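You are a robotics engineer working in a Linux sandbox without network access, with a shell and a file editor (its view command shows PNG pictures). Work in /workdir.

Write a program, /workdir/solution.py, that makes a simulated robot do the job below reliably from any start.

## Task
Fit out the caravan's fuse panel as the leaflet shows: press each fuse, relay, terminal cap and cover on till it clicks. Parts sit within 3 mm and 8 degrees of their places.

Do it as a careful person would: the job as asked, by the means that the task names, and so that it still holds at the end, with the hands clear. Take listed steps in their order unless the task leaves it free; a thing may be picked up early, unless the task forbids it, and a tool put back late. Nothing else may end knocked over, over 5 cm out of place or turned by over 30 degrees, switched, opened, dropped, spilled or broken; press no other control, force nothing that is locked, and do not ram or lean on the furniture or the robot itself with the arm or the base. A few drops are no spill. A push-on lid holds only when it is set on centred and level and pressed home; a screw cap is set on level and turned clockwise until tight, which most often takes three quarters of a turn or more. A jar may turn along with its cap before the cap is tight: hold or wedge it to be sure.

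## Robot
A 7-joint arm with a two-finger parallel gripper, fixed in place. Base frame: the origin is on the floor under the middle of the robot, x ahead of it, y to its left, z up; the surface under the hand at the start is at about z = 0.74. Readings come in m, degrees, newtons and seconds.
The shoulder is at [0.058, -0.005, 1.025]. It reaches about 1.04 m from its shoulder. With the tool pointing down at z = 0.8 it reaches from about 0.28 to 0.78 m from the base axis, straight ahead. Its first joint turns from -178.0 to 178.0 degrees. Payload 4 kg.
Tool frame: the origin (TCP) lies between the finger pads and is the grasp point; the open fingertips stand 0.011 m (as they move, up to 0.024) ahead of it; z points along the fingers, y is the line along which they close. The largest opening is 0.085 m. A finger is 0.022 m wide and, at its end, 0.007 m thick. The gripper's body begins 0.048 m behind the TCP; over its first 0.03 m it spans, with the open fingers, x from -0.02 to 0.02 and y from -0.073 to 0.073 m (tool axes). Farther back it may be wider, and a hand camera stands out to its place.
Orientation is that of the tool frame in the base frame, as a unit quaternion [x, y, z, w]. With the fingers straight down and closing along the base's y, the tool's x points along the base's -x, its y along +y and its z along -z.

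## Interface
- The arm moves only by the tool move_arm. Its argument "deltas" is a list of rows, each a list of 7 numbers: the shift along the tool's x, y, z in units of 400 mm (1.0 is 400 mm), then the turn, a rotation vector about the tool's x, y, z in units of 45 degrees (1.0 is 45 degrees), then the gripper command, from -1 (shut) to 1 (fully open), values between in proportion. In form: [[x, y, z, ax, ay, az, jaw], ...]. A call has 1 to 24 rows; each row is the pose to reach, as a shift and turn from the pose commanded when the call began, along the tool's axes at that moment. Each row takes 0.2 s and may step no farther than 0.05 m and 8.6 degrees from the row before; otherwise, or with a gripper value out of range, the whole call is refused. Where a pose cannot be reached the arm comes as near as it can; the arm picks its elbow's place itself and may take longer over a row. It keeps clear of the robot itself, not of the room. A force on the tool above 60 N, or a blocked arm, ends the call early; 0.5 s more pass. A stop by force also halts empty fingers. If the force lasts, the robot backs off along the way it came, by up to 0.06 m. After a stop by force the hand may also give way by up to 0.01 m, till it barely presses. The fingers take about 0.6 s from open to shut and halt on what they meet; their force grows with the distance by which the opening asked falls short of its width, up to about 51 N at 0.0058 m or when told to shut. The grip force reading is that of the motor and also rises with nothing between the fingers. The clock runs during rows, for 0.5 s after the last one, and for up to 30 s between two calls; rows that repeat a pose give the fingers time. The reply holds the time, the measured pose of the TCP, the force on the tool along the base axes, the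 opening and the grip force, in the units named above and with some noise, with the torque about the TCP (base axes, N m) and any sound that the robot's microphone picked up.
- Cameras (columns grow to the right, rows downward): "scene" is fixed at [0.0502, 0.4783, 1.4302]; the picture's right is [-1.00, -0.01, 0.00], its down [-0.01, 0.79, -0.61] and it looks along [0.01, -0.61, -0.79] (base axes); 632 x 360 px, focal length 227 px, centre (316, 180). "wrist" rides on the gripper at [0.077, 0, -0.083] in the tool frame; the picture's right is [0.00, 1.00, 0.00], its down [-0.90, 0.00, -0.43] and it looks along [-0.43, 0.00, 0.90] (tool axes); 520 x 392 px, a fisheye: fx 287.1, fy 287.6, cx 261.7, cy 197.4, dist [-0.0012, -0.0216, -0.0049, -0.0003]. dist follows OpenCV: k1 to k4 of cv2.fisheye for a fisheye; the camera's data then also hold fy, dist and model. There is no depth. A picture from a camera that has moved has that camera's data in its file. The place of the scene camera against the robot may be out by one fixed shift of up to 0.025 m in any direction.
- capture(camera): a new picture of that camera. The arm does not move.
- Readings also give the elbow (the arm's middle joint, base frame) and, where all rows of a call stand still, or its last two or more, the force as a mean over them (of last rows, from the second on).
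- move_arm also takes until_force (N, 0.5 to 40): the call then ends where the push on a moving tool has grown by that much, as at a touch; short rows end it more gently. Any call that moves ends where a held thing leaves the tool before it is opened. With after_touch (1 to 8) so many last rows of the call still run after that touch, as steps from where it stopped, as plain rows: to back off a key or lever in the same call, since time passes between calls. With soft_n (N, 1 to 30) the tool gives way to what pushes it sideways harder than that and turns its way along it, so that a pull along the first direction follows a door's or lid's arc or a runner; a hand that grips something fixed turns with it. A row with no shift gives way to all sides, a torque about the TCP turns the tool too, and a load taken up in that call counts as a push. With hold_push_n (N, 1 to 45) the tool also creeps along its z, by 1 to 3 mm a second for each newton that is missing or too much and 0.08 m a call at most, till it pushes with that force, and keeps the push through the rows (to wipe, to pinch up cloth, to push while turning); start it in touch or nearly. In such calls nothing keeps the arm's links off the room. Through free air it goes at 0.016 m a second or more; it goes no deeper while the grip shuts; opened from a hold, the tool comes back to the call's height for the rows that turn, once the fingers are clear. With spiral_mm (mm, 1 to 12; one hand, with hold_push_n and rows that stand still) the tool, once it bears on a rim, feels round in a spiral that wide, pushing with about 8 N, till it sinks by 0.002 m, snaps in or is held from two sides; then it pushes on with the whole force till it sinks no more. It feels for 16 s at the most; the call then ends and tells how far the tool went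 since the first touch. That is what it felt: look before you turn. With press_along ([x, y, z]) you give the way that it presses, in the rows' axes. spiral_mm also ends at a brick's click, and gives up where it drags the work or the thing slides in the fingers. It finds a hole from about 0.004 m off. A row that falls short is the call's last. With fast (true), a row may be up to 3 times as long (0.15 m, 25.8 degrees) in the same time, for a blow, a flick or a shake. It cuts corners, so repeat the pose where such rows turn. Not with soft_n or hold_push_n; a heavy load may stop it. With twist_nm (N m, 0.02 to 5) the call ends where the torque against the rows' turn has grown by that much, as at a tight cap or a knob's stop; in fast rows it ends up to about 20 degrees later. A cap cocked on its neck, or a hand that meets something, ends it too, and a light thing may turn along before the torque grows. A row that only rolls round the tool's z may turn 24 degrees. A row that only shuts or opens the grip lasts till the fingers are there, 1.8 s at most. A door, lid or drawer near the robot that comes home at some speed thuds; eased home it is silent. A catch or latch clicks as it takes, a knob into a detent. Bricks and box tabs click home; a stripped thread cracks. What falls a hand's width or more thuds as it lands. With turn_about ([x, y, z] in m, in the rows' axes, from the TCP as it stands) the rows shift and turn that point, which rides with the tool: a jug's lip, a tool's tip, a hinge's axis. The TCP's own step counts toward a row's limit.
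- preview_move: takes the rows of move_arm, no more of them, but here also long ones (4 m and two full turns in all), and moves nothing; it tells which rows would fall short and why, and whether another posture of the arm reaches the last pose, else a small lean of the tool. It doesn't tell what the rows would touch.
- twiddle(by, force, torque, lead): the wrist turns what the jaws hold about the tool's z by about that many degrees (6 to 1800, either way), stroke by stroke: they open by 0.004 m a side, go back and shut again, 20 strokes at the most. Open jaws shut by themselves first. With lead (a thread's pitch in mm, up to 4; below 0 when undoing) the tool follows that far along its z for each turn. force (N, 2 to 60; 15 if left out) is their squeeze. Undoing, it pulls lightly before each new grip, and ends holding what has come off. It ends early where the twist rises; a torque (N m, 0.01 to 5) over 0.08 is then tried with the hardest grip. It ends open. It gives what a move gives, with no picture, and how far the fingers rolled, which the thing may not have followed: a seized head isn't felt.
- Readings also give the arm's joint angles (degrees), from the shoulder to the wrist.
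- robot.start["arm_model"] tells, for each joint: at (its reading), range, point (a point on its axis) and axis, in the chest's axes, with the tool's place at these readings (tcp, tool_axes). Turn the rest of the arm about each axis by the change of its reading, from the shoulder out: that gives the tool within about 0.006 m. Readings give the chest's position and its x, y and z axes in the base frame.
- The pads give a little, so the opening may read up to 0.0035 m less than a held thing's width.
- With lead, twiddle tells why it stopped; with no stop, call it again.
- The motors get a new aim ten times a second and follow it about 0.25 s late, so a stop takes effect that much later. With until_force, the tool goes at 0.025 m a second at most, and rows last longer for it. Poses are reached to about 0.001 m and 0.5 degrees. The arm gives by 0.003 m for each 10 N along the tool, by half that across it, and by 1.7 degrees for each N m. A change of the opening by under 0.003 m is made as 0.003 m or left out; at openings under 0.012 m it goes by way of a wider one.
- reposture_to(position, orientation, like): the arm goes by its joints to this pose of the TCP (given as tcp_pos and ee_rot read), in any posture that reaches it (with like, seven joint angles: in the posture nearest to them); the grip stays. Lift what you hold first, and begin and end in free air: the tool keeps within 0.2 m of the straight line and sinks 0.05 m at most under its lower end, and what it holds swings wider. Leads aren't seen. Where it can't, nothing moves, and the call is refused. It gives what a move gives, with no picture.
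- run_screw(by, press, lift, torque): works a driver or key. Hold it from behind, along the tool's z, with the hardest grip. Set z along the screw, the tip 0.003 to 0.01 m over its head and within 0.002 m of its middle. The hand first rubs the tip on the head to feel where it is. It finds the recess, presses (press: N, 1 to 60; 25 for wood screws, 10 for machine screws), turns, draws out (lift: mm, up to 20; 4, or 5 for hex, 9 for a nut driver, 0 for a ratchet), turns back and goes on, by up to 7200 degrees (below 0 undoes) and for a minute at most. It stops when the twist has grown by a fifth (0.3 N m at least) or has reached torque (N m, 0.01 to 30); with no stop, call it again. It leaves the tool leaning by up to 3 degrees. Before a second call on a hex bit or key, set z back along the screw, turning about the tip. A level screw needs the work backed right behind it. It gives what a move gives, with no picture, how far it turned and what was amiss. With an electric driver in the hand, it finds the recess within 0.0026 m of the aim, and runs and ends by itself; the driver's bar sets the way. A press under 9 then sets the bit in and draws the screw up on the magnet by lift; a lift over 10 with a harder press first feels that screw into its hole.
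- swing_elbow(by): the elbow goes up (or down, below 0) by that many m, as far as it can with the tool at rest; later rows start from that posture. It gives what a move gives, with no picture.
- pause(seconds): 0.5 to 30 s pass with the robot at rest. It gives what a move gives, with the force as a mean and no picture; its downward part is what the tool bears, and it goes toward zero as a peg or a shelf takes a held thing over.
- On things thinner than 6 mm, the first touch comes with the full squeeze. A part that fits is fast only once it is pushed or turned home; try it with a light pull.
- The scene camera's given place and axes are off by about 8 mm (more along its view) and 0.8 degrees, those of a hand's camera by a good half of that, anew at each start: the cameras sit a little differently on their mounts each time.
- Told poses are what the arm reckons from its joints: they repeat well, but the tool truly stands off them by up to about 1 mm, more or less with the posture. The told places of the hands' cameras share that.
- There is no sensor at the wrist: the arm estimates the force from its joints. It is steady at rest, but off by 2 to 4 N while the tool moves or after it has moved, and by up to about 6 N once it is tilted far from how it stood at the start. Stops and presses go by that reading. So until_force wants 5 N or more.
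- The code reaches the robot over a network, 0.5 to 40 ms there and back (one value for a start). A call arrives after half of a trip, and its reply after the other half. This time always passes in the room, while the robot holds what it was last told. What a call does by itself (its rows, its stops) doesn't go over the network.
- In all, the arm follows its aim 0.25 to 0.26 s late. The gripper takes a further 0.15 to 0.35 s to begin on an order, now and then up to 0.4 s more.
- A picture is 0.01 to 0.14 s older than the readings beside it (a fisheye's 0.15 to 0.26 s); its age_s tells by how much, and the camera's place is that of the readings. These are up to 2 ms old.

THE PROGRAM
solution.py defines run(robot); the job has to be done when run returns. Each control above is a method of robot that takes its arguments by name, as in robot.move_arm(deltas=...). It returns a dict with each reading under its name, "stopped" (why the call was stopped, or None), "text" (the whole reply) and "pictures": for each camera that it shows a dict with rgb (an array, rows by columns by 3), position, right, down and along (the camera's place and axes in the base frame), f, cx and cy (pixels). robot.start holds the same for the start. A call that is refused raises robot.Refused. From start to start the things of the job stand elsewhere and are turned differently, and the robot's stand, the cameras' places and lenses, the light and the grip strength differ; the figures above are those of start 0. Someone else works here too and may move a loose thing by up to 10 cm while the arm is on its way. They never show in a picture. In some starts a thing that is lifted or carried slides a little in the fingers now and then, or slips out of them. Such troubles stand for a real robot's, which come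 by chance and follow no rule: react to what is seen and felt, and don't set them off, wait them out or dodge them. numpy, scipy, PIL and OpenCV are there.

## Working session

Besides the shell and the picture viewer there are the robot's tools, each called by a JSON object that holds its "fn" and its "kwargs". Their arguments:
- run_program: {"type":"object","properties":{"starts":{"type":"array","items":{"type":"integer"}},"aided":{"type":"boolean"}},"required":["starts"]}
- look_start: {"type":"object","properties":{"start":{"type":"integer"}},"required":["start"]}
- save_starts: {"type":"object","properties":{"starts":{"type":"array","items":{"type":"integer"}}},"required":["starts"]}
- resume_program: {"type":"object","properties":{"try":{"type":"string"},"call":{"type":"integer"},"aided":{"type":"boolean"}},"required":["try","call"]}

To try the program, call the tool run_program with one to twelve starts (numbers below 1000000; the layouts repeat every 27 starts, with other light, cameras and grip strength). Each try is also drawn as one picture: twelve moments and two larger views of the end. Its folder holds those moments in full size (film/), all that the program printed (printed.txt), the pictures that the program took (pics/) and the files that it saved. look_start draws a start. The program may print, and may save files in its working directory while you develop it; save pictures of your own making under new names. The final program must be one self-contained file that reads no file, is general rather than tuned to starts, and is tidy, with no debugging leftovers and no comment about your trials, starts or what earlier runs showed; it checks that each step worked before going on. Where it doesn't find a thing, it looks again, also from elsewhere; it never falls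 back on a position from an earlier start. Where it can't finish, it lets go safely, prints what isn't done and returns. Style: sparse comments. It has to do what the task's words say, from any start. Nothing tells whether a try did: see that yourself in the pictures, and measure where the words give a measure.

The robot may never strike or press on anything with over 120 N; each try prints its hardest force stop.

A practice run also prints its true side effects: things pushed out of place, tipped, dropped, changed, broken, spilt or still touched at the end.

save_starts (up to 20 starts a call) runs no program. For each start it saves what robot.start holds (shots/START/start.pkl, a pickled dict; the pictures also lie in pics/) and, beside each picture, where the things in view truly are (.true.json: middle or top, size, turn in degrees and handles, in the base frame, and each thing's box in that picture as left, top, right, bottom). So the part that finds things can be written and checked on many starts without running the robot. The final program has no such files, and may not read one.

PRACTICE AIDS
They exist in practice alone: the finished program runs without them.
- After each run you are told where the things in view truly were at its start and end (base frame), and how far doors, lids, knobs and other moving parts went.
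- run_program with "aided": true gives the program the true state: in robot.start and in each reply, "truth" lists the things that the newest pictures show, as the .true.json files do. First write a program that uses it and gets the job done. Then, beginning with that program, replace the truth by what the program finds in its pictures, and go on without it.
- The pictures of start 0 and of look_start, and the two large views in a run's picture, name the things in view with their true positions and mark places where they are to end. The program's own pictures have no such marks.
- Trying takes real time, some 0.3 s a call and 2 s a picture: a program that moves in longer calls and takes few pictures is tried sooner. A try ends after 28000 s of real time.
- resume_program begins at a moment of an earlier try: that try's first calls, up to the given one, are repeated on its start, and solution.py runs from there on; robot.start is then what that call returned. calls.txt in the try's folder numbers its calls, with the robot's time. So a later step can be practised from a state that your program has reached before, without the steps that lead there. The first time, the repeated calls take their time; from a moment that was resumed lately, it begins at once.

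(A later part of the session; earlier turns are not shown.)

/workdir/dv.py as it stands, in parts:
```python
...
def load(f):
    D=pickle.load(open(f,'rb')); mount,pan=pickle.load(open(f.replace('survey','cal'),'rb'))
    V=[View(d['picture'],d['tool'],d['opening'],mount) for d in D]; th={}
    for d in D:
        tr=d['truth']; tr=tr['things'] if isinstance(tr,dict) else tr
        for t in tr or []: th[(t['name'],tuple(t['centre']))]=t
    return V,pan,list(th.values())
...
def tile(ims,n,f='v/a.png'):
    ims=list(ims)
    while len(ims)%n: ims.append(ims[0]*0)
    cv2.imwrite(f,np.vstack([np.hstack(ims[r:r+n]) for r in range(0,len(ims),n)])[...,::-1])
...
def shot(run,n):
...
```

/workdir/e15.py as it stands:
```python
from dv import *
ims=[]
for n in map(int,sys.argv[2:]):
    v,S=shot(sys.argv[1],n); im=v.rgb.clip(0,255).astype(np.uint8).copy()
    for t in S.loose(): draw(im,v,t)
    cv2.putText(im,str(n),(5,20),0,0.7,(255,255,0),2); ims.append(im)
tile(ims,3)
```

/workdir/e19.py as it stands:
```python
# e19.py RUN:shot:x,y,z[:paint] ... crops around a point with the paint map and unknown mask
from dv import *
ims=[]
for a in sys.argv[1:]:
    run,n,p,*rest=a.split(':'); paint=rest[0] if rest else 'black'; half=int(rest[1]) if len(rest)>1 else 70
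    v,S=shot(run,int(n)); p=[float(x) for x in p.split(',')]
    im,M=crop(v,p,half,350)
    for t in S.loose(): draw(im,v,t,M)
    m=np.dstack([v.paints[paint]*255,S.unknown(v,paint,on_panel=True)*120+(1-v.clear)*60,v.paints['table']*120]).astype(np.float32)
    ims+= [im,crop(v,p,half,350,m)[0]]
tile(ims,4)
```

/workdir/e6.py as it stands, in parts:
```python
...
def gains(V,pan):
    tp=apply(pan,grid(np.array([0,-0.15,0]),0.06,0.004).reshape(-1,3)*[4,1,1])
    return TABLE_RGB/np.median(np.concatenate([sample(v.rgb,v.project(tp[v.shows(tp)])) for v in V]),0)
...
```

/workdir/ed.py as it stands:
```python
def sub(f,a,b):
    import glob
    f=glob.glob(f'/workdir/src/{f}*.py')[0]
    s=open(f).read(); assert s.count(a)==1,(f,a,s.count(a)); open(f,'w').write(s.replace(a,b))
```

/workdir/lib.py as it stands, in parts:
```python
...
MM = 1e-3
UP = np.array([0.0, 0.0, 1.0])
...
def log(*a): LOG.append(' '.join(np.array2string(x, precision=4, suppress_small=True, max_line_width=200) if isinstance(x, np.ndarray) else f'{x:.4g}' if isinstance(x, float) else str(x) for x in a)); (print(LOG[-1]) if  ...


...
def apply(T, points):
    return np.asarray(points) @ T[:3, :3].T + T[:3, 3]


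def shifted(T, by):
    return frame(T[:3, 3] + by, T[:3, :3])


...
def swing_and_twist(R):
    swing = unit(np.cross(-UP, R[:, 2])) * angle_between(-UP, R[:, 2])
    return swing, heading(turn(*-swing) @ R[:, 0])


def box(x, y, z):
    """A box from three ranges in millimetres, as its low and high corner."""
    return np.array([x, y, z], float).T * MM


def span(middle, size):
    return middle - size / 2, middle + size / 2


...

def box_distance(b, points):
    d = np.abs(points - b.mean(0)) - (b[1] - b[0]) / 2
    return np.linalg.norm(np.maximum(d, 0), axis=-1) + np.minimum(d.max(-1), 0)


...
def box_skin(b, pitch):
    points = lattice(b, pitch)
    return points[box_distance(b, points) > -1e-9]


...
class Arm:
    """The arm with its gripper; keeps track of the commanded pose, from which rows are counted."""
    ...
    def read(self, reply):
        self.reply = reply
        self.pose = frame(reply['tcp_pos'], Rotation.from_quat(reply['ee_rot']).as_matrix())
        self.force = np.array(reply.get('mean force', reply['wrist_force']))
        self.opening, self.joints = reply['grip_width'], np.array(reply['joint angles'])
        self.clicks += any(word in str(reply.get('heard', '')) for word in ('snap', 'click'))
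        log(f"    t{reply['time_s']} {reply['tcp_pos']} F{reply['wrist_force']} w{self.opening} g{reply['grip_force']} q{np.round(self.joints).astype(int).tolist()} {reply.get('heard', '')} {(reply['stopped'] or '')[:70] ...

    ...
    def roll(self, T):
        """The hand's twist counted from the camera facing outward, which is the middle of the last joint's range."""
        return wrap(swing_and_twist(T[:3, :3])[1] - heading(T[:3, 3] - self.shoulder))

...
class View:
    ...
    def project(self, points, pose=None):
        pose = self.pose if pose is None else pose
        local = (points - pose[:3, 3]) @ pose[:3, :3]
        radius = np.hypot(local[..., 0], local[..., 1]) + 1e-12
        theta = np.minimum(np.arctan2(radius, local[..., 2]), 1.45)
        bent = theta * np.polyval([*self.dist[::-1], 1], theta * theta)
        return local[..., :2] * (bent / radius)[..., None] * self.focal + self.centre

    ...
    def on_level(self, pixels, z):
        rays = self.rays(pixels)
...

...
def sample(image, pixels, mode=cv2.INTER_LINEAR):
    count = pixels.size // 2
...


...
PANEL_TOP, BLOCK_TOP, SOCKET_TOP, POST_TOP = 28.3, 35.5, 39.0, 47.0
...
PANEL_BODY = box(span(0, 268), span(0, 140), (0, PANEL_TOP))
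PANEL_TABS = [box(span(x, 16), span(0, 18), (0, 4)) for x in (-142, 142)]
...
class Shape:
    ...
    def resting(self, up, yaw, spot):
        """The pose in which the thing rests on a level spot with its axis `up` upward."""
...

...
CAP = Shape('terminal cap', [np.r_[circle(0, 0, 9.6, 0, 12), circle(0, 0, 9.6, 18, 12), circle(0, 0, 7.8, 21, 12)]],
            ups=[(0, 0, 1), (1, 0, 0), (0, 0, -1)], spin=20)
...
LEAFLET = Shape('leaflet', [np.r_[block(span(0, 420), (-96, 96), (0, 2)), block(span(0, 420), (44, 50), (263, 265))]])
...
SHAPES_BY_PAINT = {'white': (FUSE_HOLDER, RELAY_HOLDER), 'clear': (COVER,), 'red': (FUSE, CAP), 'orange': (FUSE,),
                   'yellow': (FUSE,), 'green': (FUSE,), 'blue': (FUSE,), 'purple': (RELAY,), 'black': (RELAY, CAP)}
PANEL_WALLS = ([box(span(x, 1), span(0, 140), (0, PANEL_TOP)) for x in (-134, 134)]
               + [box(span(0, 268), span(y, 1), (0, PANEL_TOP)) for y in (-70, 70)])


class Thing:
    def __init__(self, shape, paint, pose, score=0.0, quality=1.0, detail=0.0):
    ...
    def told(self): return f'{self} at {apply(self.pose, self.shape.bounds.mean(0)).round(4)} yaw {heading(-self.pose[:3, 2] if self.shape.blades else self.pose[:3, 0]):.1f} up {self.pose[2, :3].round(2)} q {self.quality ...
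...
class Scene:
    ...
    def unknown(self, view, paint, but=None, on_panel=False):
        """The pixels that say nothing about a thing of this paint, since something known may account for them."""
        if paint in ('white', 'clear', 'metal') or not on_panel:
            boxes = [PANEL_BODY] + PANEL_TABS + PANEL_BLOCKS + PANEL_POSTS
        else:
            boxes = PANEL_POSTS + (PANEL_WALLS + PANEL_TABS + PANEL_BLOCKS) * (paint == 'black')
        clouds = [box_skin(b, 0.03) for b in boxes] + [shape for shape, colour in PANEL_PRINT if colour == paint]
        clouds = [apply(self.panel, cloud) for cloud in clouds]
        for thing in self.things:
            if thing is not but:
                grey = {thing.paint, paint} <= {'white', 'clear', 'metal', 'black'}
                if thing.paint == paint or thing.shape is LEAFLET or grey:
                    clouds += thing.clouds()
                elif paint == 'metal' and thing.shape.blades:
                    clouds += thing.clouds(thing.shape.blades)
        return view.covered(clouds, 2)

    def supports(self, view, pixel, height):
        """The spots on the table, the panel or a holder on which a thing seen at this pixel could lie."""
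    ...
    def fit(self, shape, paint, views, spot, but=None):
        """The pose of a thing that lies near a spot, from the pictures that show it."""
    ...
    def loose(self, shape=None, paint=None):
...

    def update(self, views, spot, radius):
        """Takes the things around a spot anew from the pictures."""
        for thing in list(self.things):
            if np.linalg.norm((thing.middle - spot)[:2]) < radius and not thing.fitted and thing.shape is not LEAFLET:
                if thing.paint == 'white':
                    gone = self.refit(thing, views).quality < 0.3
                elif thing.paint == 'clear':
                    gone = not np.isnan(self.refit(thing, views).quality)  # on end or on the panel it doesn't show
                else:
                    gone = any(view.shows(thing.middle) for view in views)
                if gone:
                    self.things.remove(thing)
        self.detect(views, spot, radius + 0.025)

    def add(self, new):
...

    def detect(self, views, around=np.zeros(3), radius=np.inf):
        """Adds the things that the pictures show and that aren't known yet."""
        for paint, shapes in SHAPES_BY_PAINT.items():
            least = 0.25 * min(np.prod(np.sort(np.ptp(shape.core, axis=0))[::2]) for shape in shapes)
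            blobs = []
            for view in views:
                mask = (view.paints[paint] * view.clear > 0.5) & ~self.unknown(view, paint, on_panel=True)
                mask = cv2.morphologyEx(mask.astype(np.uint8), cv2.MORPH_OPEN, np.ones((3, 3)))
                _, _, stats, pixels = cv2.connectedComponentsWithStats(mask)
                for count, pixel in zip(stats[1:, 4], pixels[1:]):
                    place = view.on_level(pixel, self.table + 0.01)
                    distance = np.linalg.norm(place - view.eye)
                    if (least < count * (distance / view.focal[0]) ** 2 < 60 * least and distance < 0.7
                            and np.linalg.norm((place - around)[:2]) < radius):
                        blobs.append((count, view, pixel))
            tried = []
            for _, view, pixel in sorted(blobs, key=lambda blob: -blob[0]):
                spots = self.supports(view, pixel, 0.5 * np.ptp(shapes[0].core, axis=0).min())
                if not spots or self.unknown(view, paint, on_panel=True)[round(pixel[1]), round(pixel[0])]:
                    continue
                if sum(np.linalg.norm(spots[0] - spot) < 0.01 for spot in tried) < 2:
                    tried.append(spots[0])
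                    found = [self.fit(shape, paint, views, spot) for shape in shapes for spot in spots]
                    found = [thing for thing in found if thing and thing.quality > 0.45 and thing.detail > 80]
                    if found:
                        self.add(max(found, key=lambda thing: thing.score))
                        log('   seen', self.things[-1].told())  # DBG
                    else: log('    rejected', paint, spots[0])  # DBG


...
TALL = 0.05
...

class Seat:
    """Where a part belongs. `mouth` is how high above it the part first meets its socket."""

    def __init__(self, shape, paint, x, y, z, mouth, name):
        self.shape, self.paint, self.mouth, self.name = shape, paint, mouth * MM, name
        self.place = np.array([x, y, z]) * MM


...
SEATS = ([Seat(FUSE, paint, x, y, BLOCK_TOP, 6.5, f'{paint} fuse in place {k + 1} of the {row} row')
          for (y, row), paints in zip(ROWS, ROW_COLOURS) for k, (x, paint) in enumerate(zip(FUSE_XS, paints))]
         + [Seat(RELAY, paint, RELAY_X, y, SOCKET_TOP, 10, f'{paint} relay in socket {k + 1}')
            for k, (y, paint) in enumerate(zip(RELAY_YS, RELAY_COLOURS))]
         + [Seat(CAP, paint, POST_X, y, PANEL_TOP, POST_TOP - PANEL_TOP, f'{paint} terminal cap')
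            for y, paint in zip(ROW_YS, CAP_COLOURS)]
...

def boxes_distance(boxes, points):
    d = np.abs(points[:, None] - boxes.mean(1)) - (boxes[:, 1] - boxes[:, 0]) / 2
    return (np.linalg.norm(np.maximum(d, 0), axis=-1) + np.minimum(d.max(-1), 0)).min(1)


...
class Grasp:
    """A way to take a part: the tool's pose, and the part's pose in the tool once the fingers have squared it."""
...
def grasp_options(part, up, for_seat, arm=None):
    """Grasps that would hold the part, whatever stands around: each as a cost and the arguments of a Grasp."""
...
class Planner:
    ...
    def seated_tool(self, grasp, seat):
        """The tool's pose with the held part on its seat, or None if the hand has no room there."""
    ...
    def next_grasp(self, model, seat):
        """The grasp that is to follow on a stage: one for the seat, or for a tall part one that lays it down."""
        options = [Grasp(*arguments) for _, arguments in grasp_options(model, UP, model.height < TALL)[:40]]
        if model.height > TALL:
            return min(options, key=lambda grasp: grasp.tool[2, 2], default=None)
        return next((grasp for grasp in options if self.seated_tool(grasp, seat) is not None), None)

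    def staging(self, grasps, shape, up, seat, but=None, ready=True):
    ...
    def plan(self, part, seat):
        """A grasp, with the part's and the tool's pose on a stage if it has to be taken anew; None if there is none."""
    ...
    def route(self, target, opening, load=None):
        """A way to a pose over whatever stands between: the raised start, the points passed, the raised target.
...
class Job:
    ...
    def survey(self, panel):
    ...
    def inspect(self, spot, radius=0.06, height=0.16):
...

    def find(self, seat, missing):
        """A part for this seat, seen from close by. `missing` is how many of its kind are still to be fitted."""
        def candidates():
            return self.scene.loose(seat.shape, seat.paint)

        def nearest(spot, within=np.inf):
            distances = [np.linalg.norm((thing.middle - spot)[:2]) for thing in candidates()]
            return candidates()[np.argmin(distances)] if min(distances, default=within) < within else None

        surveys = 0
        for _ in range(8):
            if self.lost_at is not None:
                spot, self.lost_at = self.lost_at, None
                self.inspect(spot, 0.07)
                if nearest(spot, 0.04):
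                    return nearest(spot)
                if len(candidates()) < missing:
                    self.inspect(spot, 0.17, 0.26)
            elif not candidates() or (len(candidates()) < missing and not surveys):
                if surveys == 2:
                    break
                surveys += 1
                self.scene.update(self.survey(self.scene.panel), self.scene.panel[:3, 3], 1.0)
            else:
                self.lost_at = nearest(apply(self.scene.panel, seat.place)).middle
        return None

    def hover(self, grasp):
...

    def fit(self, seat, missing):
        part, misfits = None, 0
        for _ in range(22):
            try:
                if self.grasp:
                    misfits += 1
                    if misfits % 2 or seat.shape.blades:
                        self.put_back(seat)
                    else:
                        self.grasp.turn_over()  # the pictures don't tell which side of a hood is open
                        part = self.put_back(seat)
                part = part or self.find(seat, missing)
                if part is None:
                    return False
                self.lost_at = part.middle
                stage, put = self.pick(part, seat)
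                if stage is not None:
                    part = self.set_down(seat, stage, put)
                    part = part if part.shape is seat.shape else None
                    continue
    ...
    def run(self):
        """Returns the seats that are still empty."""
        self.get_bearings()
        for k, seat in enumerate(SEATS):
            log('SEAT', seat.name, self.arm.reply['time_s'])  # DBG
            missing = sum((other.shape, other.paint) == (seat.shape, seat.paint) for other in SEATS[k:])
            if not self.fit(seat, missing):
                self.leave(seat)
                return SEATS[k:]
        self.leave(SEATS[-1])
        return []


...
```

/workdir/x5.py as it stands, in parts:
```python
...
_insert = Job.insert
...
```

View /workdir/v/a.png

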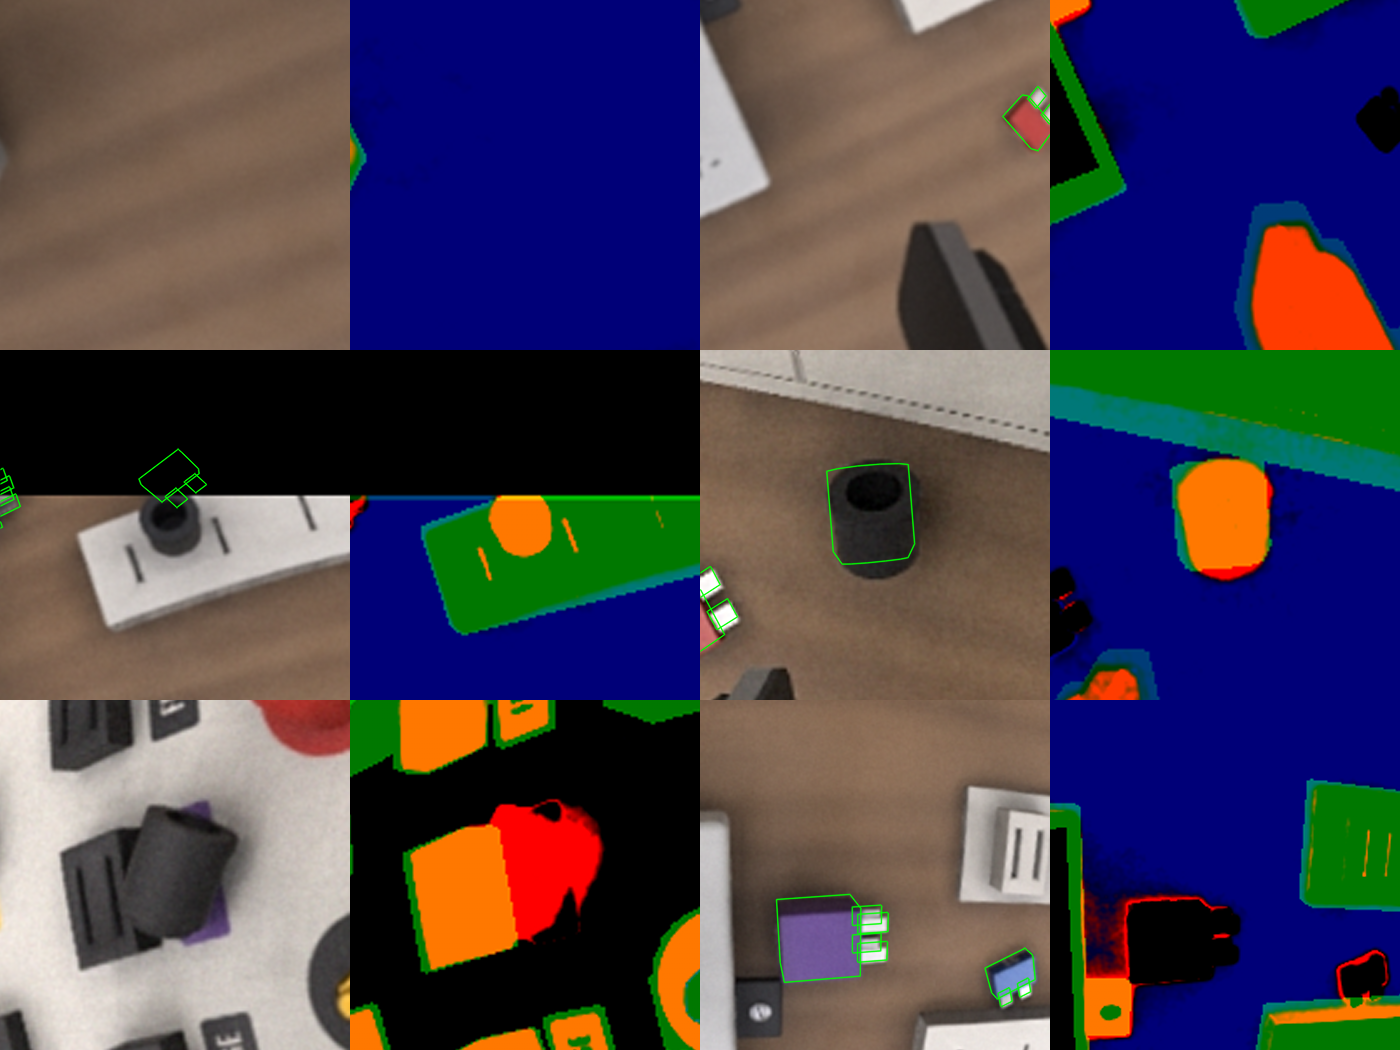

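```bash
cd /workdir && awk '/DROP/{c++} c>1' runs/024_start18/log.txt | grep -E "DROP|TROUBLE|seen.*(cap)|rejected (red|black)|END|grasp |picture" | tr '\n' '|' | sed 's/|   picture/ p/g' | tr '|' '\n' | cut -c1-150 | head -20; ls runs/024_start18/*.pkl | wc -l; python3 e15.py 024_start18 30 31 32 33 42 43
```

```text
  DROP 0.85 29.02 [ 0.5196 -0.205   0.8278] [ 0.1549 -0.0305  0.0878]
  TROUBLE black terminal cap deliberate drop p 30 p 31 p 32 p 33 p 34 p 35 p 36 p 37 p 38 p 39 p 40 p 41 p 42 p 43 p 44 p 45 p 46 p 47 p 48 p 49 p 50 
   seen black terminal cap at [ 0.6443 -0.205   0.7496] yaw 102.2 up [1. 0. 0.] q 0.85 n 715 p 54 p 55
   seen black terminal cap at [ 0.643  -0.2052  0.7496] yaw 101.7 up [1. 0. 0.] q 0.98 n 2943 p 56
  grasp terminal cap to stage cost 3.1 axis 2 lean 0 roll 31 [ 0.6433 -0.2056  0.7642] 0.031 True
   height at grasp -0.6909 p 57
  grasp terminal cap to stage cost 2.7 axis 2 lean 0 roll -88 [ 0.4607 -0.2264  0.7642] 0.031 True
   height at grasp -0.6909 p 58
  grasp terminal cap to stage cost 2.8 axis 2 lean 0 roll -90 [ 0.4618 -0.2245  0.7642] 0.031 True
   height at grasp -0.5909 p 59
  grasp terminal cap to stage cost 2.7 axis 2 lean 0 roll -90 [ 0.4635 -0.222   0.7642] 0.031 True
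   height at grasp -0.4909 p 60
  grasp terminal cap to stage cost 2.7 axis 2 lean 0 roll -89 [ 0.4619 -0.223   0.7642] 0.031 True
   height at grasp -0.5909 p 61
  grasp terminal cap to stage cost 2.7 axis 2 lean 0 roll -89 [ 0.4597 -0.2278  0.7642] 0.031 True
   height at grasp -0.6909 p 62
  grasp terminal cap to stage cost 2.7 axis 2 lean 0 roll -90 [ 0.4632 -0.2217  0.7642] 0.031 True
   height at grasp -0.4909 p 63
  grasp terminal cap to stage cost 2.7 axis 2 lean 0 roll -89 [ 0.4622 -0.2225  0.7642] 0.031 True
   height at grasp -0.9909 p 64
76
```

View /workdir/v/a.png

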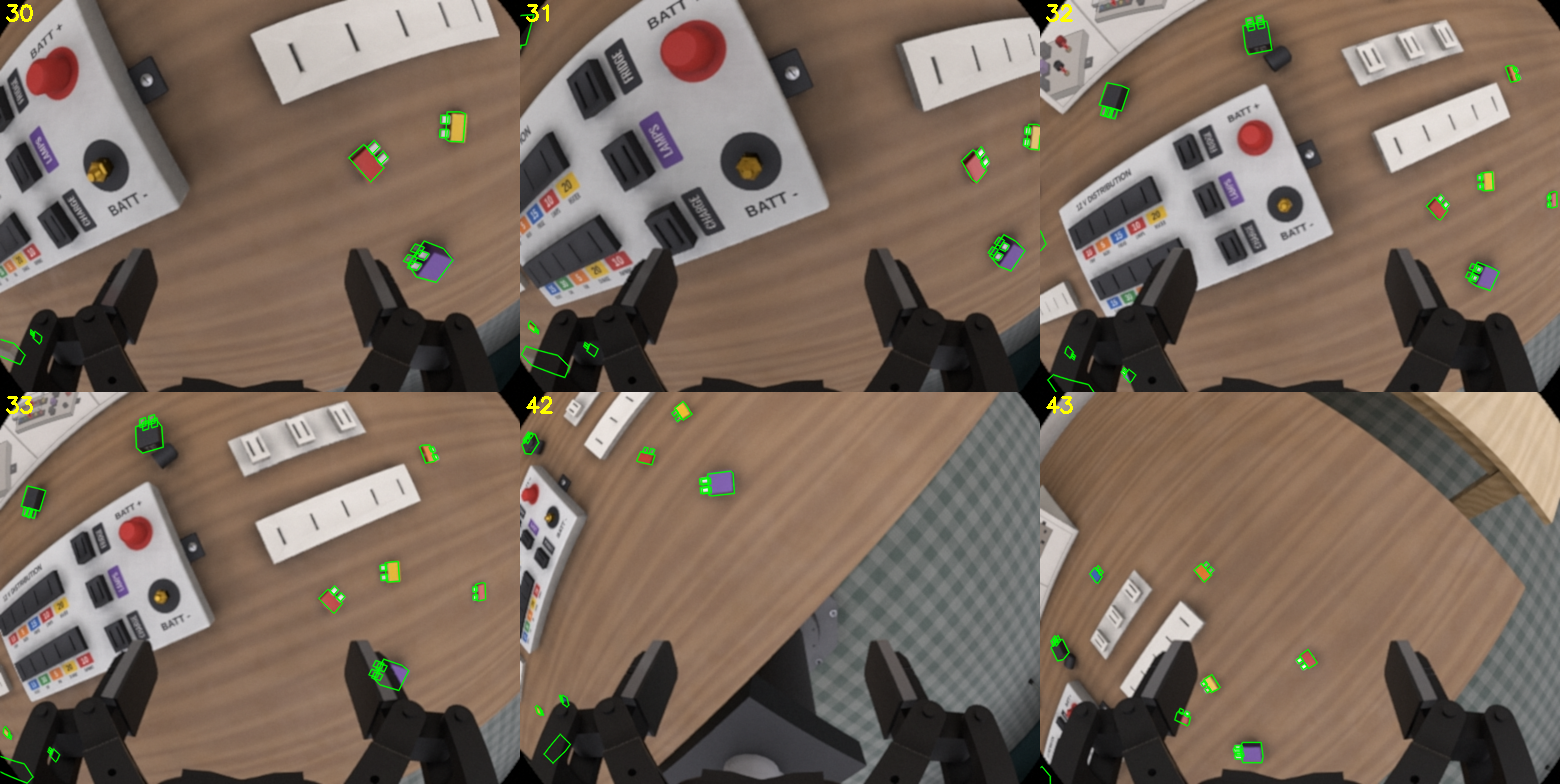

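```bash
cd /workdir && n=$(ls runs/023_start60/p*.pkl | wc -l); m=$(ls runs/023_start55/p*.pkl | wc -l); python3 - <<E
from dv import *
ims=[]
for run,ns in (('023_start60',($n-3,$n-2,$n)),('023_start55',($m-3,$m-2,$m))):
    for k in ns: ims.append(shot(run,k)[0].rgb.clip(0,255).astype(np.uint8))
tile(ims,3)
E
ls runs/023_start60/film
```

```text
00_0s.png
01_38s.png
02_79s.png
03_126s.png
04_176s.png
05_245s.png
06_344s.png
07_475s.png
08_618s.png
09_762s.png
10_891s.png
11_1011s.png
```

View /workdir/v/a.png

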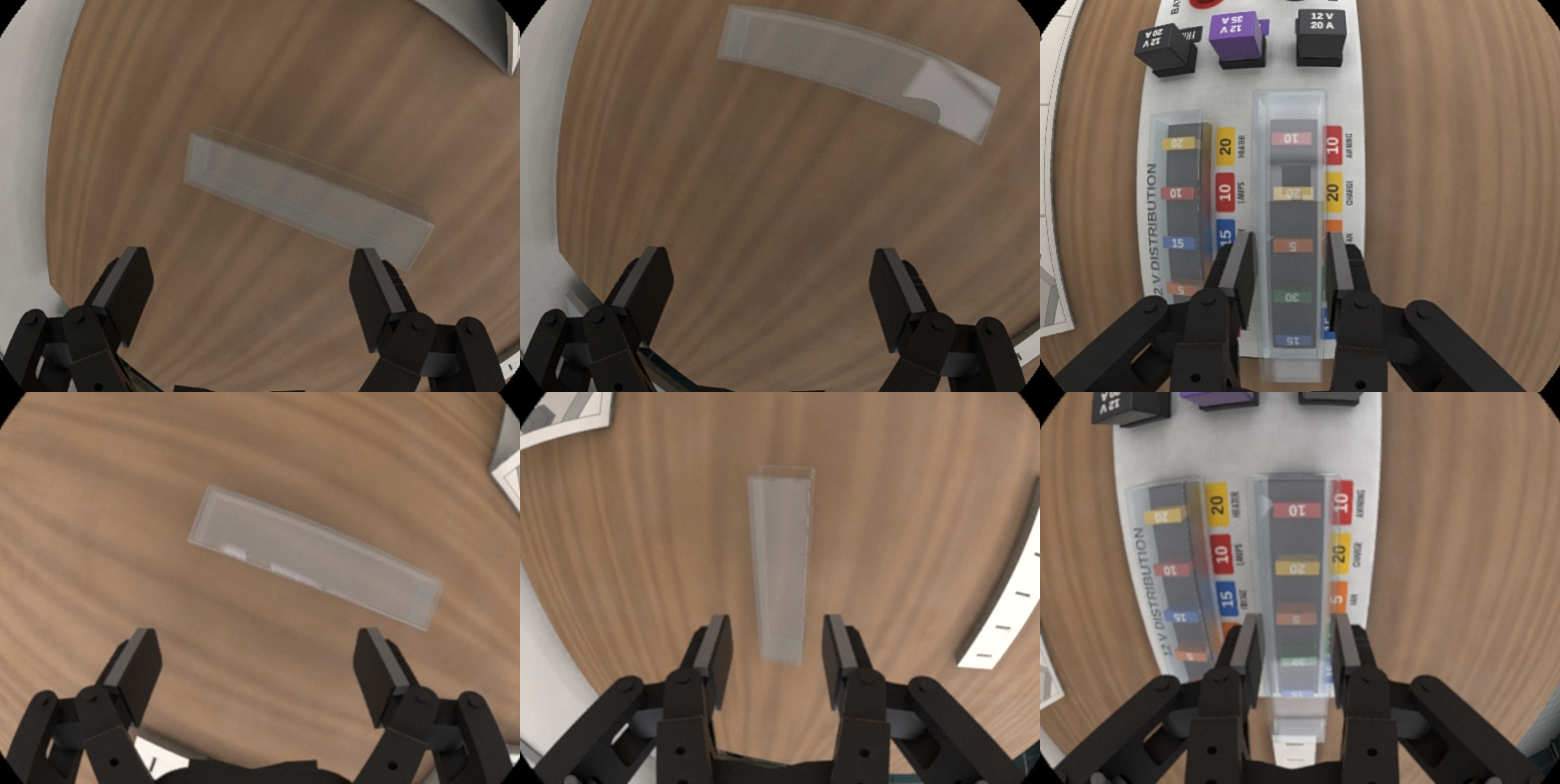

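```bash
cd /workdir && cat > e20.py <<'E'
from dv import *
ims=[]
for d in sorted(glob.glob('runs/023_start*')):
    run=d[5:]; n=len(glob.glob(d+'/p*.pkl')); v,S=shot(run,n)
    rgb=cv2.GaussianBlur(v.rgb*S.gains,(0,0),1.2); r,g,b=cv2.split(rgb)
    t=(b-r)
    def at(x,y,z): return sample(rgb,v.project(apply(S.panel,np.array([x,y,z])*MM))[None])[0].round().astype(int)
    w=at(30,22,28.3); 
    print(run,'gains',S.gains.round(2),'white',w,w[2]-w[0],'block+cover',(c:=at(-17,30,45)),c[2]-c[0],'cover rim',(c:=at(11,30,53)),c[2]-c[0])
    im=cv2.applyColorMap(np.clip((t-(w[2]-w[0]))*6+128,0,255).astype(np.uint8),cv2.COLORMAP_JET)[...,::-1]
    ims.append(np.ascontiguousarray(im[:,80:440]))
tile(ims,4)
E
python3 e20.py
```

```text
023_start54 gains [1.15 1.11 1.1 ] white [173 171 172] -1 block+cover [100 101 105] 5 cover rim [155 156 157] 2
023_start55 gains [0.96 0.96 0.97] white [161 159 159] -2 block+cover [ 99  99 103] 4 cover rim [134 135 137] 3
023_start56 gains [1.06 1.02 1.  ] white [181 178 179] -2 block+cover [107 108 113] 6 cover rim [152 153 155] 3
023_start57 gains [1.07 1.05 1.09] white [185 183 184] -1 block+cover [108 109 113] 5 cover rim [170 172 175] 5
023_start58 gains [1.16 1.16 1.17] white [193 192 195] 2 block+cover [110 111 116] 6 cover rim [157 159 163] 6
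023_start59 gains [1.16 1.16 1.2 ] white [170 169 171] 1 block+cover [ 99 100 105] 6 cover rim [126 127 131] 5
023_start60 gains [1.2  1.19 1.23] white [205 205 208] 3 block+cover [108 110 115] 7 cover rim [187 189 193] 6
023_start61 gains [1.16 1.17 1.18] white [193 192 194] 1 block+cover [112 113 119] 7 cover rim [155 156 158] 3
023_start62 gains [1.23 1.3  1.39] white [185 185 189] 4 block+cover [104 104 110] 6 cover rim [168 171 177] 9
023_start63 gains [1.07 1.06 1.11] white [179 177 177] -2 block+cover [105 105 109] 4 cover rim [142 143 143] 1
023_start64 gains [1.22 1.25 1.32] white [187 186 189] 2 block+cover [108 110 115] 7 cover rim [143 144 147] 4
023_start65 gains [1.19 1.18 1.2 ] white [186 185 188] 2 block+cover [108 110 115] 7 cover rim [145 147 151] 6
```

View /workdir/v/a.png

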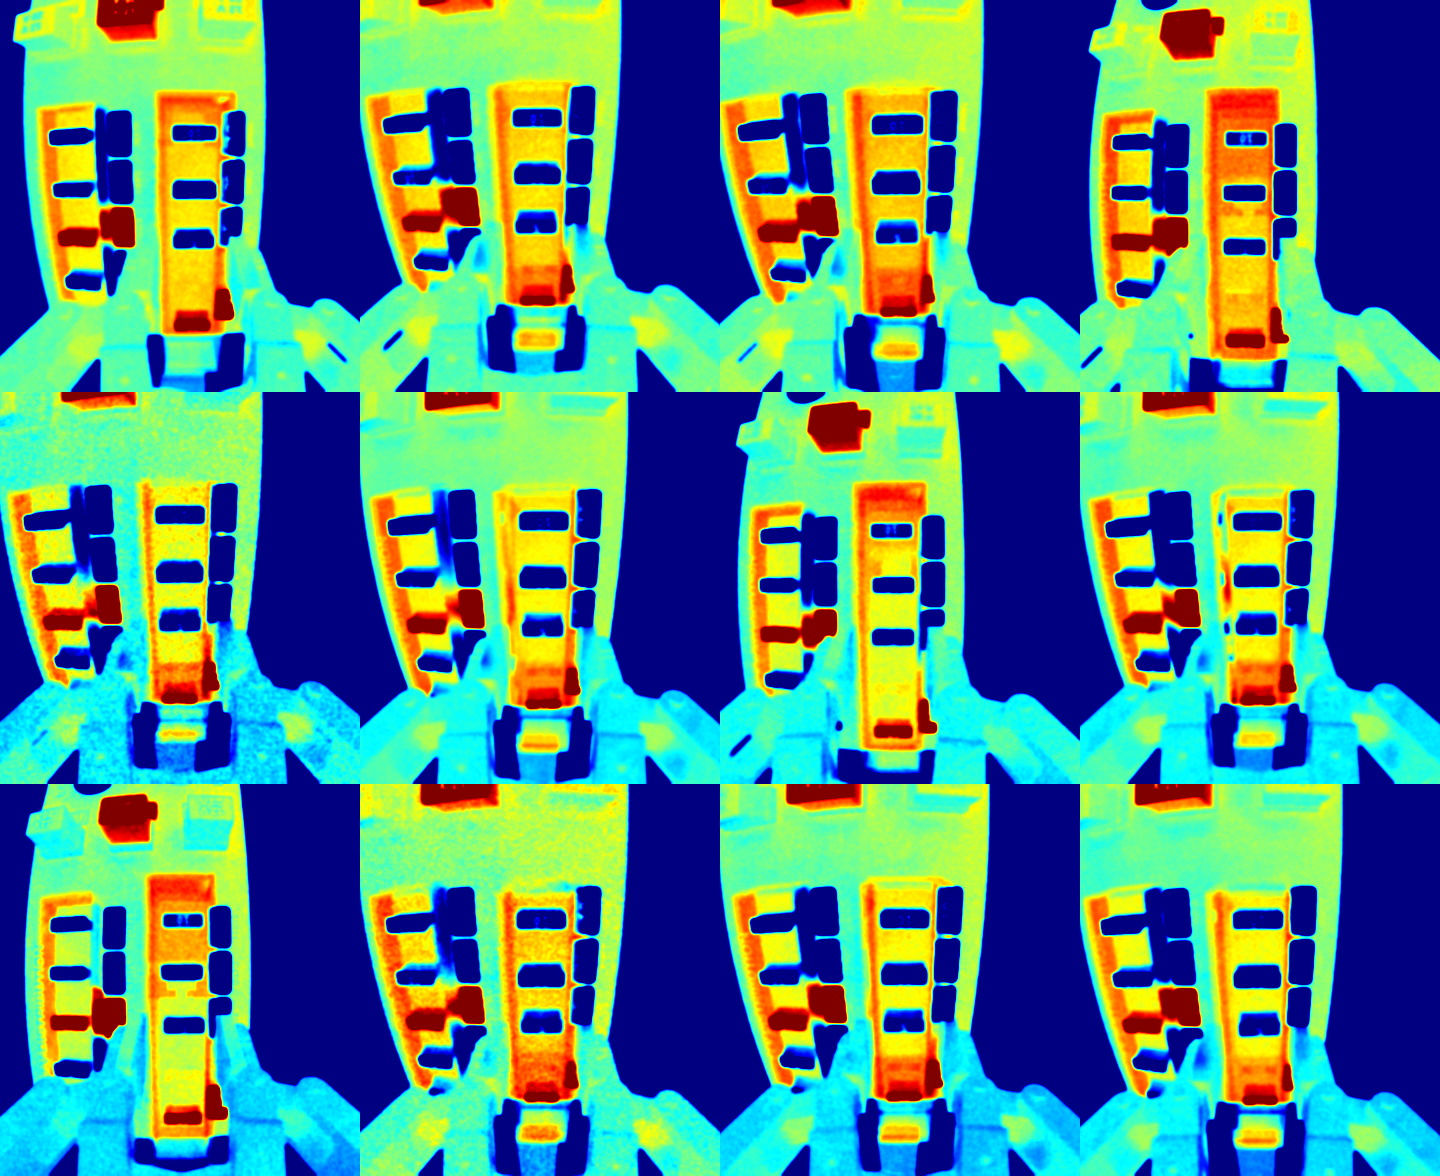

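```bash
cd /workdir && python3 - <<'E'
import pickle,glob
D=pickle.load(open(sorted(glob.glob('runs/016_*/survey.pkl'))[0],'rb'))
for d in D:
    tr=d['truth']; tr=tr['things'] if isinstance(tr,dict) else tr
    c=[t for t in tr or [] if 'cover' in t['name']]
    if c: print(c[0]); break
E
cat ed.py; cat t5.py | head -40
```

```text
{'name': 'fuse cover', 'centre': [0.666, -0.016, 0.752], 'size': [0.136, 0.031, 0.025], 'yaw': 78.0, 'tilt': 0, 'foot_top_z': [0.74, 0.765]}
def sub(f,a,b):
    import glob
    f=glob.glob(f'/workdir/src/{f}*.py')[0]
    s=open(f).read(); assert s.count(a)==1,(f,a,s.count(a)); open(f,'w').write(s.replace(a,b))
from dv import *
import lib
class R: start=pickle.load(open(sorted(glob.glob('shots/*/start.pkl'))[0],'rb'))
def desc(arm,T):
    sw,tw=swing_and_twist(T[:3,:3]); u=T[2,:3]
    return f'r{np.hypot(*T[:2,3]):.2f} az{heading(T[:3,3]):.0f} z{T[2,3]:.4f} roll{arm.roll(T):.0f} lean{np.degrees(np.arctan2(u[0],-u[2])):.0f} rise{np.degrees(np.arcsin(u[1])):.0f} ease{arm.ease(T):.0f}'
v,S=shot('019_start17',125); arm=Arm(R); seat=ALL_SEATS[16]
c=S.loose(COVER)[0]; spot=c.middle*[1,1,0]+S.table*UP
for up in COVER.ups[[2,3,0]]:
  for yaw in (175,-5,100,40):
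    P=Planner(arm,S); c.pose=COVER.resting(up,yaw,spot); print(up,yaw)
    for k in range(5):
        t0=time.time(); pl=P.plan(c,seat)
        if pl is None: print('   none',time.time()-t0); break
        g,st,put=pl; arm.aim=g.tool; arm.opening=g.width
        tgt=shifted(put if st is not None else P.seated_tool(g,seat),0.02*UP); S.things.remove(c)
        try: rt=P.route(tgt,g.width,g.load); h=f'h{rt[0][2,3]:.2f} {rt[2][2,3]:.2f} via{len(rt[1])}'
        except Trouble: h='NO ROUTE'
        S.things.append(c)
        print('   ',f'ax{g.axis} c{g.cost:.1f}',desc(arm,g.tool),'->',None if st is None else st[2,:3].round(1),desc(arm,tgt),h,f'{time.time()-t0:.1f}s')
        if st is None: break
        c.pose=st
```

```bash
cd /workdir
python3 - <<'E'
from ed import sub
sub('60', '''        """The grasp that is to follow on a stage: one for the seat, or for a tall part one that lays it down."""
        options = [Grasp(*arguments) for _, arguments in grasp_options(model, UP, model.height < TALL)[:40]]
        if model.height > TALL:
            return min(options, key=lambda grasp: grasp.tool[2, 2], default=None)
        return next((grasp for grasp in options if self.seated_tool(grasp, seat) is not None), None)
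''', '''        """The grasp that is to follow on a stage: one for the seat, or else one that turns the part the usual way up."""
        for _, arguments in grasp_options(model, UP, True)[:40] if model.height < TALL else ():
            if self.seated_tool(Grasp(*arguments), seat) is not None:
                return Grasp(*arguments)
        turning = [Grasp(*arguments) for _, arguments in grasp_options(model, model.shape.ups[0], False)[:40]]
        return min(turning, key=lambda grasp: grasp.tool[2, 2], default=None)
''')
# seats move to the scene file
s=open('src/60_planning.py').read()
a=s.index('class Seat:'); b=s.index('def boxes_distance')
seats=s[a:b]; open('src/60_planning.py','w').write(s[:a]+s[b:])
sub('50','''PANEL_WALLS = ([box(span(x, 1), span(0, 140), (0, PANEL_TOP)) for x in (-134, 134)]
               + [box(span(0, 268), span(y, 1), (0, PANEL_TOP)) for y in (-70, 70)])


''','\n\n'+seats)
sub('00','''def box_distance(b, points):''','''def walls(b):
    return [np.where(np.arange(3) == axis, b[side], b) for axis in (0, 1) for side in (0, 1)]


def box_distance(b, points):''')
sub('50','(PANEL_WALLS + PANEL_TABS','(walls(PANEL_BODY) + PANEL_TABS')
sub('50','''                if thing.paint == paint or thing.shape is LEAFLET or grey:
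''','''                if paint == 'black' and thing.shape in SHAPES_BY_PAINT['white']:
                    clouds += [apply(thing.pose, box_skin(b, 0.03)) for b in walls(thing.shape.core)]
                elif thing.paint == paint or thing.shape is LEAFLET or grey:
''')
s=open('src/50_scene.py').read()
a=s.index('    def detect(self')
s=s[:a]+'''    def blobs(self, views, paint, least):
        """Patches of a paint that nothing known accounts for, the largest first: each as a picture, pixel and place."""
        found = []
        for view in views:
            mask = (view.paints[paint] * view.clear > 0.5) & ~self.unknown(view, paint, on_panel=True)
            mask = cv2.morphologyEx(mask.astype(np.uint8), cv2.MORPH_OPEN, np.ones((3, 3)))
            _, _, stats, pixels = cv2.connectedComponentsWithStats(mask)
            for count, pixel in zip(stats[1:, 4], pixels[1:]):
                place = view.on_level(pixel, self.table + 0.01)
                distance = np.linalg.norm(place - view.eye)
                if least < count * (distance / view.focal[0]) ** 2 < 60 * least and distance < 0.7:
                    found.append((count, view, pixel, place))
        return [blob[1:] for blob in sorted(found, key=lambda blob: -blob[0])]

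    def detect(self, views, around=np.zeros(3), radius=np.inf):
        """Adds the things that the pictures show and that aren't known yet."""
        for paint, shapes in SHAPES_BY_PAINT.items():
            shapes, tried = [shape for shape in shapes if paint == 'white' or self.wanted(shape, paint)], []
            for _ in range(2 if shapes else 0):  # things of one paint that touch come apart in the second round
                least = 0.25 * min(np.prod(np.sort(np.ptp(shape.core, axis=0))[::2]) for shape in shapes)
                for view, pixel, place in self.blobs(views, paint, least):
                    if (np.linalg.norm((place - around)[:2]) > radius or sum(np.linalg.norm(place - old) < 0.01 for old in tried) > 1
                            or self.unknown(view, paint, on_panel=True)[round(pixel[1]), round(pixel[0])]):
                        continue
                    tried.append(place)
                    spots = self.supports(view, pixel, 0.5 * np.ptp(shapes[0].core, axis=0).min())
                    found = [self.fit(shape, paint, views, spot) for shape in shapes for spot in spots]
                    found = [thing for thing in found if thing and thing.quality > 0.45 and thing.detail > 80]
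                    if found:
                        self.add(max(found, key=lambda thing: thing.score))
                        log('   seen', self.things[-1].told())  # DBG
                    elif spots: log('    rejected', paint, spots[0])  # DBG
'''
open('src/50_scene.py','w').write(s)
sub('50','''    def update(self, views''','''    def wanted(self, shape, paint):
        """How many parts of a kind are still to be fitted."""
        fitted = [thing for thing in self.things if thing.fitted]
        return np.subtract(*(sum((each.shape, each.paint) == (shape, paint) for each in some) for some in (SEATS, fitted)))

    def update(self, views''')
sub('70','''    def find(self, seat, missing):
        """A part for this seat, seen from close by. `missing` is how many of its kind are still to be fitted."""
''','''    def find(self, seat):
        """A part for this seat, seen from close by."""
''')
sub('70','''        surveys = 0
''','''        missing, surveys = self.scene.wanted(seat.shape, seat.paint), 0
''')
sub('70','''                self.scene.update(self.survey(self.scene.panel), self.scene.panel[:3, 3], 1.0)
''','''                self.scene.update(self.survey(self.scene.panel), self.scene.panel[:3, 3], 1.0)
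                for thing in self.scene.loose(paint=seat.paint):
                    if len(self.scene.loose(thing.shape, thing.paint)) > self.scene.wanted(thing.shape, thing.paint):
                        self.inspect(thing.middle)  # from afar one shape may pass for another
''')
sub('70','def fit(self, seat, missing):','def fit(self, seat):')
sub('70','self.find(seat, missing)','self.find(seat)')
sub('70','''            missing = sum((other.shape, other.paint) == (seat.shape, seat.paint) for other in SEATS[k:])
            if not self.fit(seat, missing):''','''            if not self.fit(seat):''')
E
python3 build.py; cat t3.py; cat > t6.py <<'E'
from t5h import *
v,S=shot('024_start16',30); arm=Arm(R); seat=SEATS[13]
c=S.loose(CAP,'red')[0]; spot=c.middle*[1,1,0]+S.table*UP
for up in CAP.ups[[1,2]]:
  for yaw in range(0,360,45) if up[0] else (0,):
    P=Planner(arm,S); c.pose=CAP.resting(up,yaw,spot); print(up,yaw)
    chain(P,arm,S,c,seat)
E
cat > t5h.py <<'E'
from dv import *
import lib
lib.log=lambda *a:None
class R: start=pickle.load(open(sorted(glob.glob('shots/*/start.pkl'))[0],'rb'))
def desc(arm,T):
    sw,tw=swing_and_twist(T[:3,:3]); u=T[2,:3]
    return f'r{np.hypot(*T[:2,3]):.2f} roll{arm.roll(T):.0f} lean{np.degrees(np.arctan2(u[0],-u[2])):.0f}'
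def chain(P,arm,S,c,seat,quiet=False):
    out=[]; ok=False
    for k in range(6):
        t0=time.time(); pl=P.plan(c,seat)
        if pl is None: out.append('NONE'); break
        g,st,put=pl; arm.aim=g.tool; arm.opening=g.width
        tgt=shifted(put if st is not None else P.seated_tool(g,seat),0.02*UP); S.things.remove(c)
        try: rt=P.route(tgt,g.width,g.load); h=''
        except Trouble: h='NO ROUTE'
        S.things.append(c)
        out.append(f'{g.shape.name[:4]} ax{g.axis} {desc(arm,g.tool)} -> {None if st is None else st[2,:3].round(0)} {h}{time.time()-t0:.1f}s')
        if st is None: ok=True; break
        if g.shape is not c.shape: ok=True; break
        c.pose=st
    if not quiet or not ok: print('   ',' | '.join(out))
    return ok,len(out)
E
python3 t6.py
```

```text
from dv import *
from e7 import over
def compare(sc,th):
    used=set(); errs=[]
    for t in sc.things:
        c=apply(t.pose,t.shape.bounds.mean(0)); nm=t.shape.name if t.paint in('white','clear') else str(t)
        cand=[(np.linalg.norm(c-k['centre']),i) for i,k in enumerate(th) if k['name'].endswith(nm)]
        d,i=min(cand) if cand else (9,None)
        if d>0.03: print('  EXTRA',t,c.round(3),round(t.quality,2),round(t.detail)); continue
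        used.add(i); k=th[i]
        dy=wrap(heading(-t.pose[:3,2])-k['yaw']) if t.shape.blades else 0 if t.shape is CAP else wrap(heading(t.pose[:3,0])-k['yaw'],180)
        up=t.pose[2,:3]; okup=abs(up[0])>0.95 if t.shape.blades else up[2]>0.95
        if np.linalg.norm((c-k['centre'])[:2 if t.paint=='white' else 3])>0.002 or abs(dy)>5 or not okup or t.quality<0.6: print('  off',t,((c-k['centre'])/MM).round(1),round(dy,1),up.round(2),'tilt',k['tilt'],'q',round(t.quality,2),round(t.detail))
    for i,k in enumerate(th):
        if i not in used: print('  MISSED',k['name'],k['centre'])
if __name__=='__main__':
    for f in (SETS if len(sys.argv)<2 else [SETS[int(i)] for i in sys.argv[1:]]):
        V,pan,th=load(f); t=time.time(); sc=Scene(pan,V); t1=time.time(); sc.detect(V); print(f,len(sc.things),round(t1-t,1),round(time.time()-t1,1)); compare(sc,th)
        pickle.dump([(t.shape.name,t.paint,t.pose) for t in sc.things],open(f.replace('survey','things'),'wb'))
[1. 0. 0.] 0
    term ax1 r0.47 roll-124 lean-25 -> [0. 0. 1.] 0.5s | term ax1 r0.45 roll-58 lean0 -> None 0.3s
[1. 0. 0.] 45
    term ax1 r0.47 roll-79 lean-25 -> [0. 0. 1.] 0.5s | term ax1 r0.45 roll-58 lean0 -> None 0.3s
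[1. 0. 0.] 90
    term ax1 r0.48 roll-35 lean-25 -> [0. 0. 1.] 0.5s | term ax1 r0.45 roll-58 lean0 -> None 0.3s
[1. 0. 0.] 135
    term ax1 r0.48 roll10 lean-25 -> [0. 0. 1.] 0.5s | term ax1 r0.45 roll-58 lean0 -> None 0.3s
[1. 0. 0.] 180
    term ax1 r0.48 roll54 lean-25 -> [0. 0. 1.] 0.6s | term ax1 r0.45 roll-58 lean0 -> None 0.3s
[1. 0. 0.] 225
    term ax1 r0.47 roll99 lean-25 -> [0. 0. 1.] 0.6s | term ax1 r0.45 roll-58 lean0 -> None 0.3s
[1. 0. 0.] 270
    term ax1 r0.47 roll146 lean-25 -> [0. 0. 1.] 0.6s | term ax1 r0.45 roll-58 lean0 -> None 0.3s
[1. 0. 0.] 315
    term ax2 r0.47 roll-80 lean0 -> [1. 0. 0.] 0.5s | term ax1 r0.49 roll-89 lean-25 -> [0. 0. 1.] 0.5s | term ax1 r0.45 roll-58 lean0 -> None 0.3s
[ 0.  0. -1.] 0
    term ax1 r0.47 roll-64 lean-25 -> [1. 0. 0.] 0.7s | term ax1 r0.45 roll-77 lean-25 -> [0. 0. 1.] 0.5s | term ax1 r0.45 roll-58 lean0 -> None 0.3s
```

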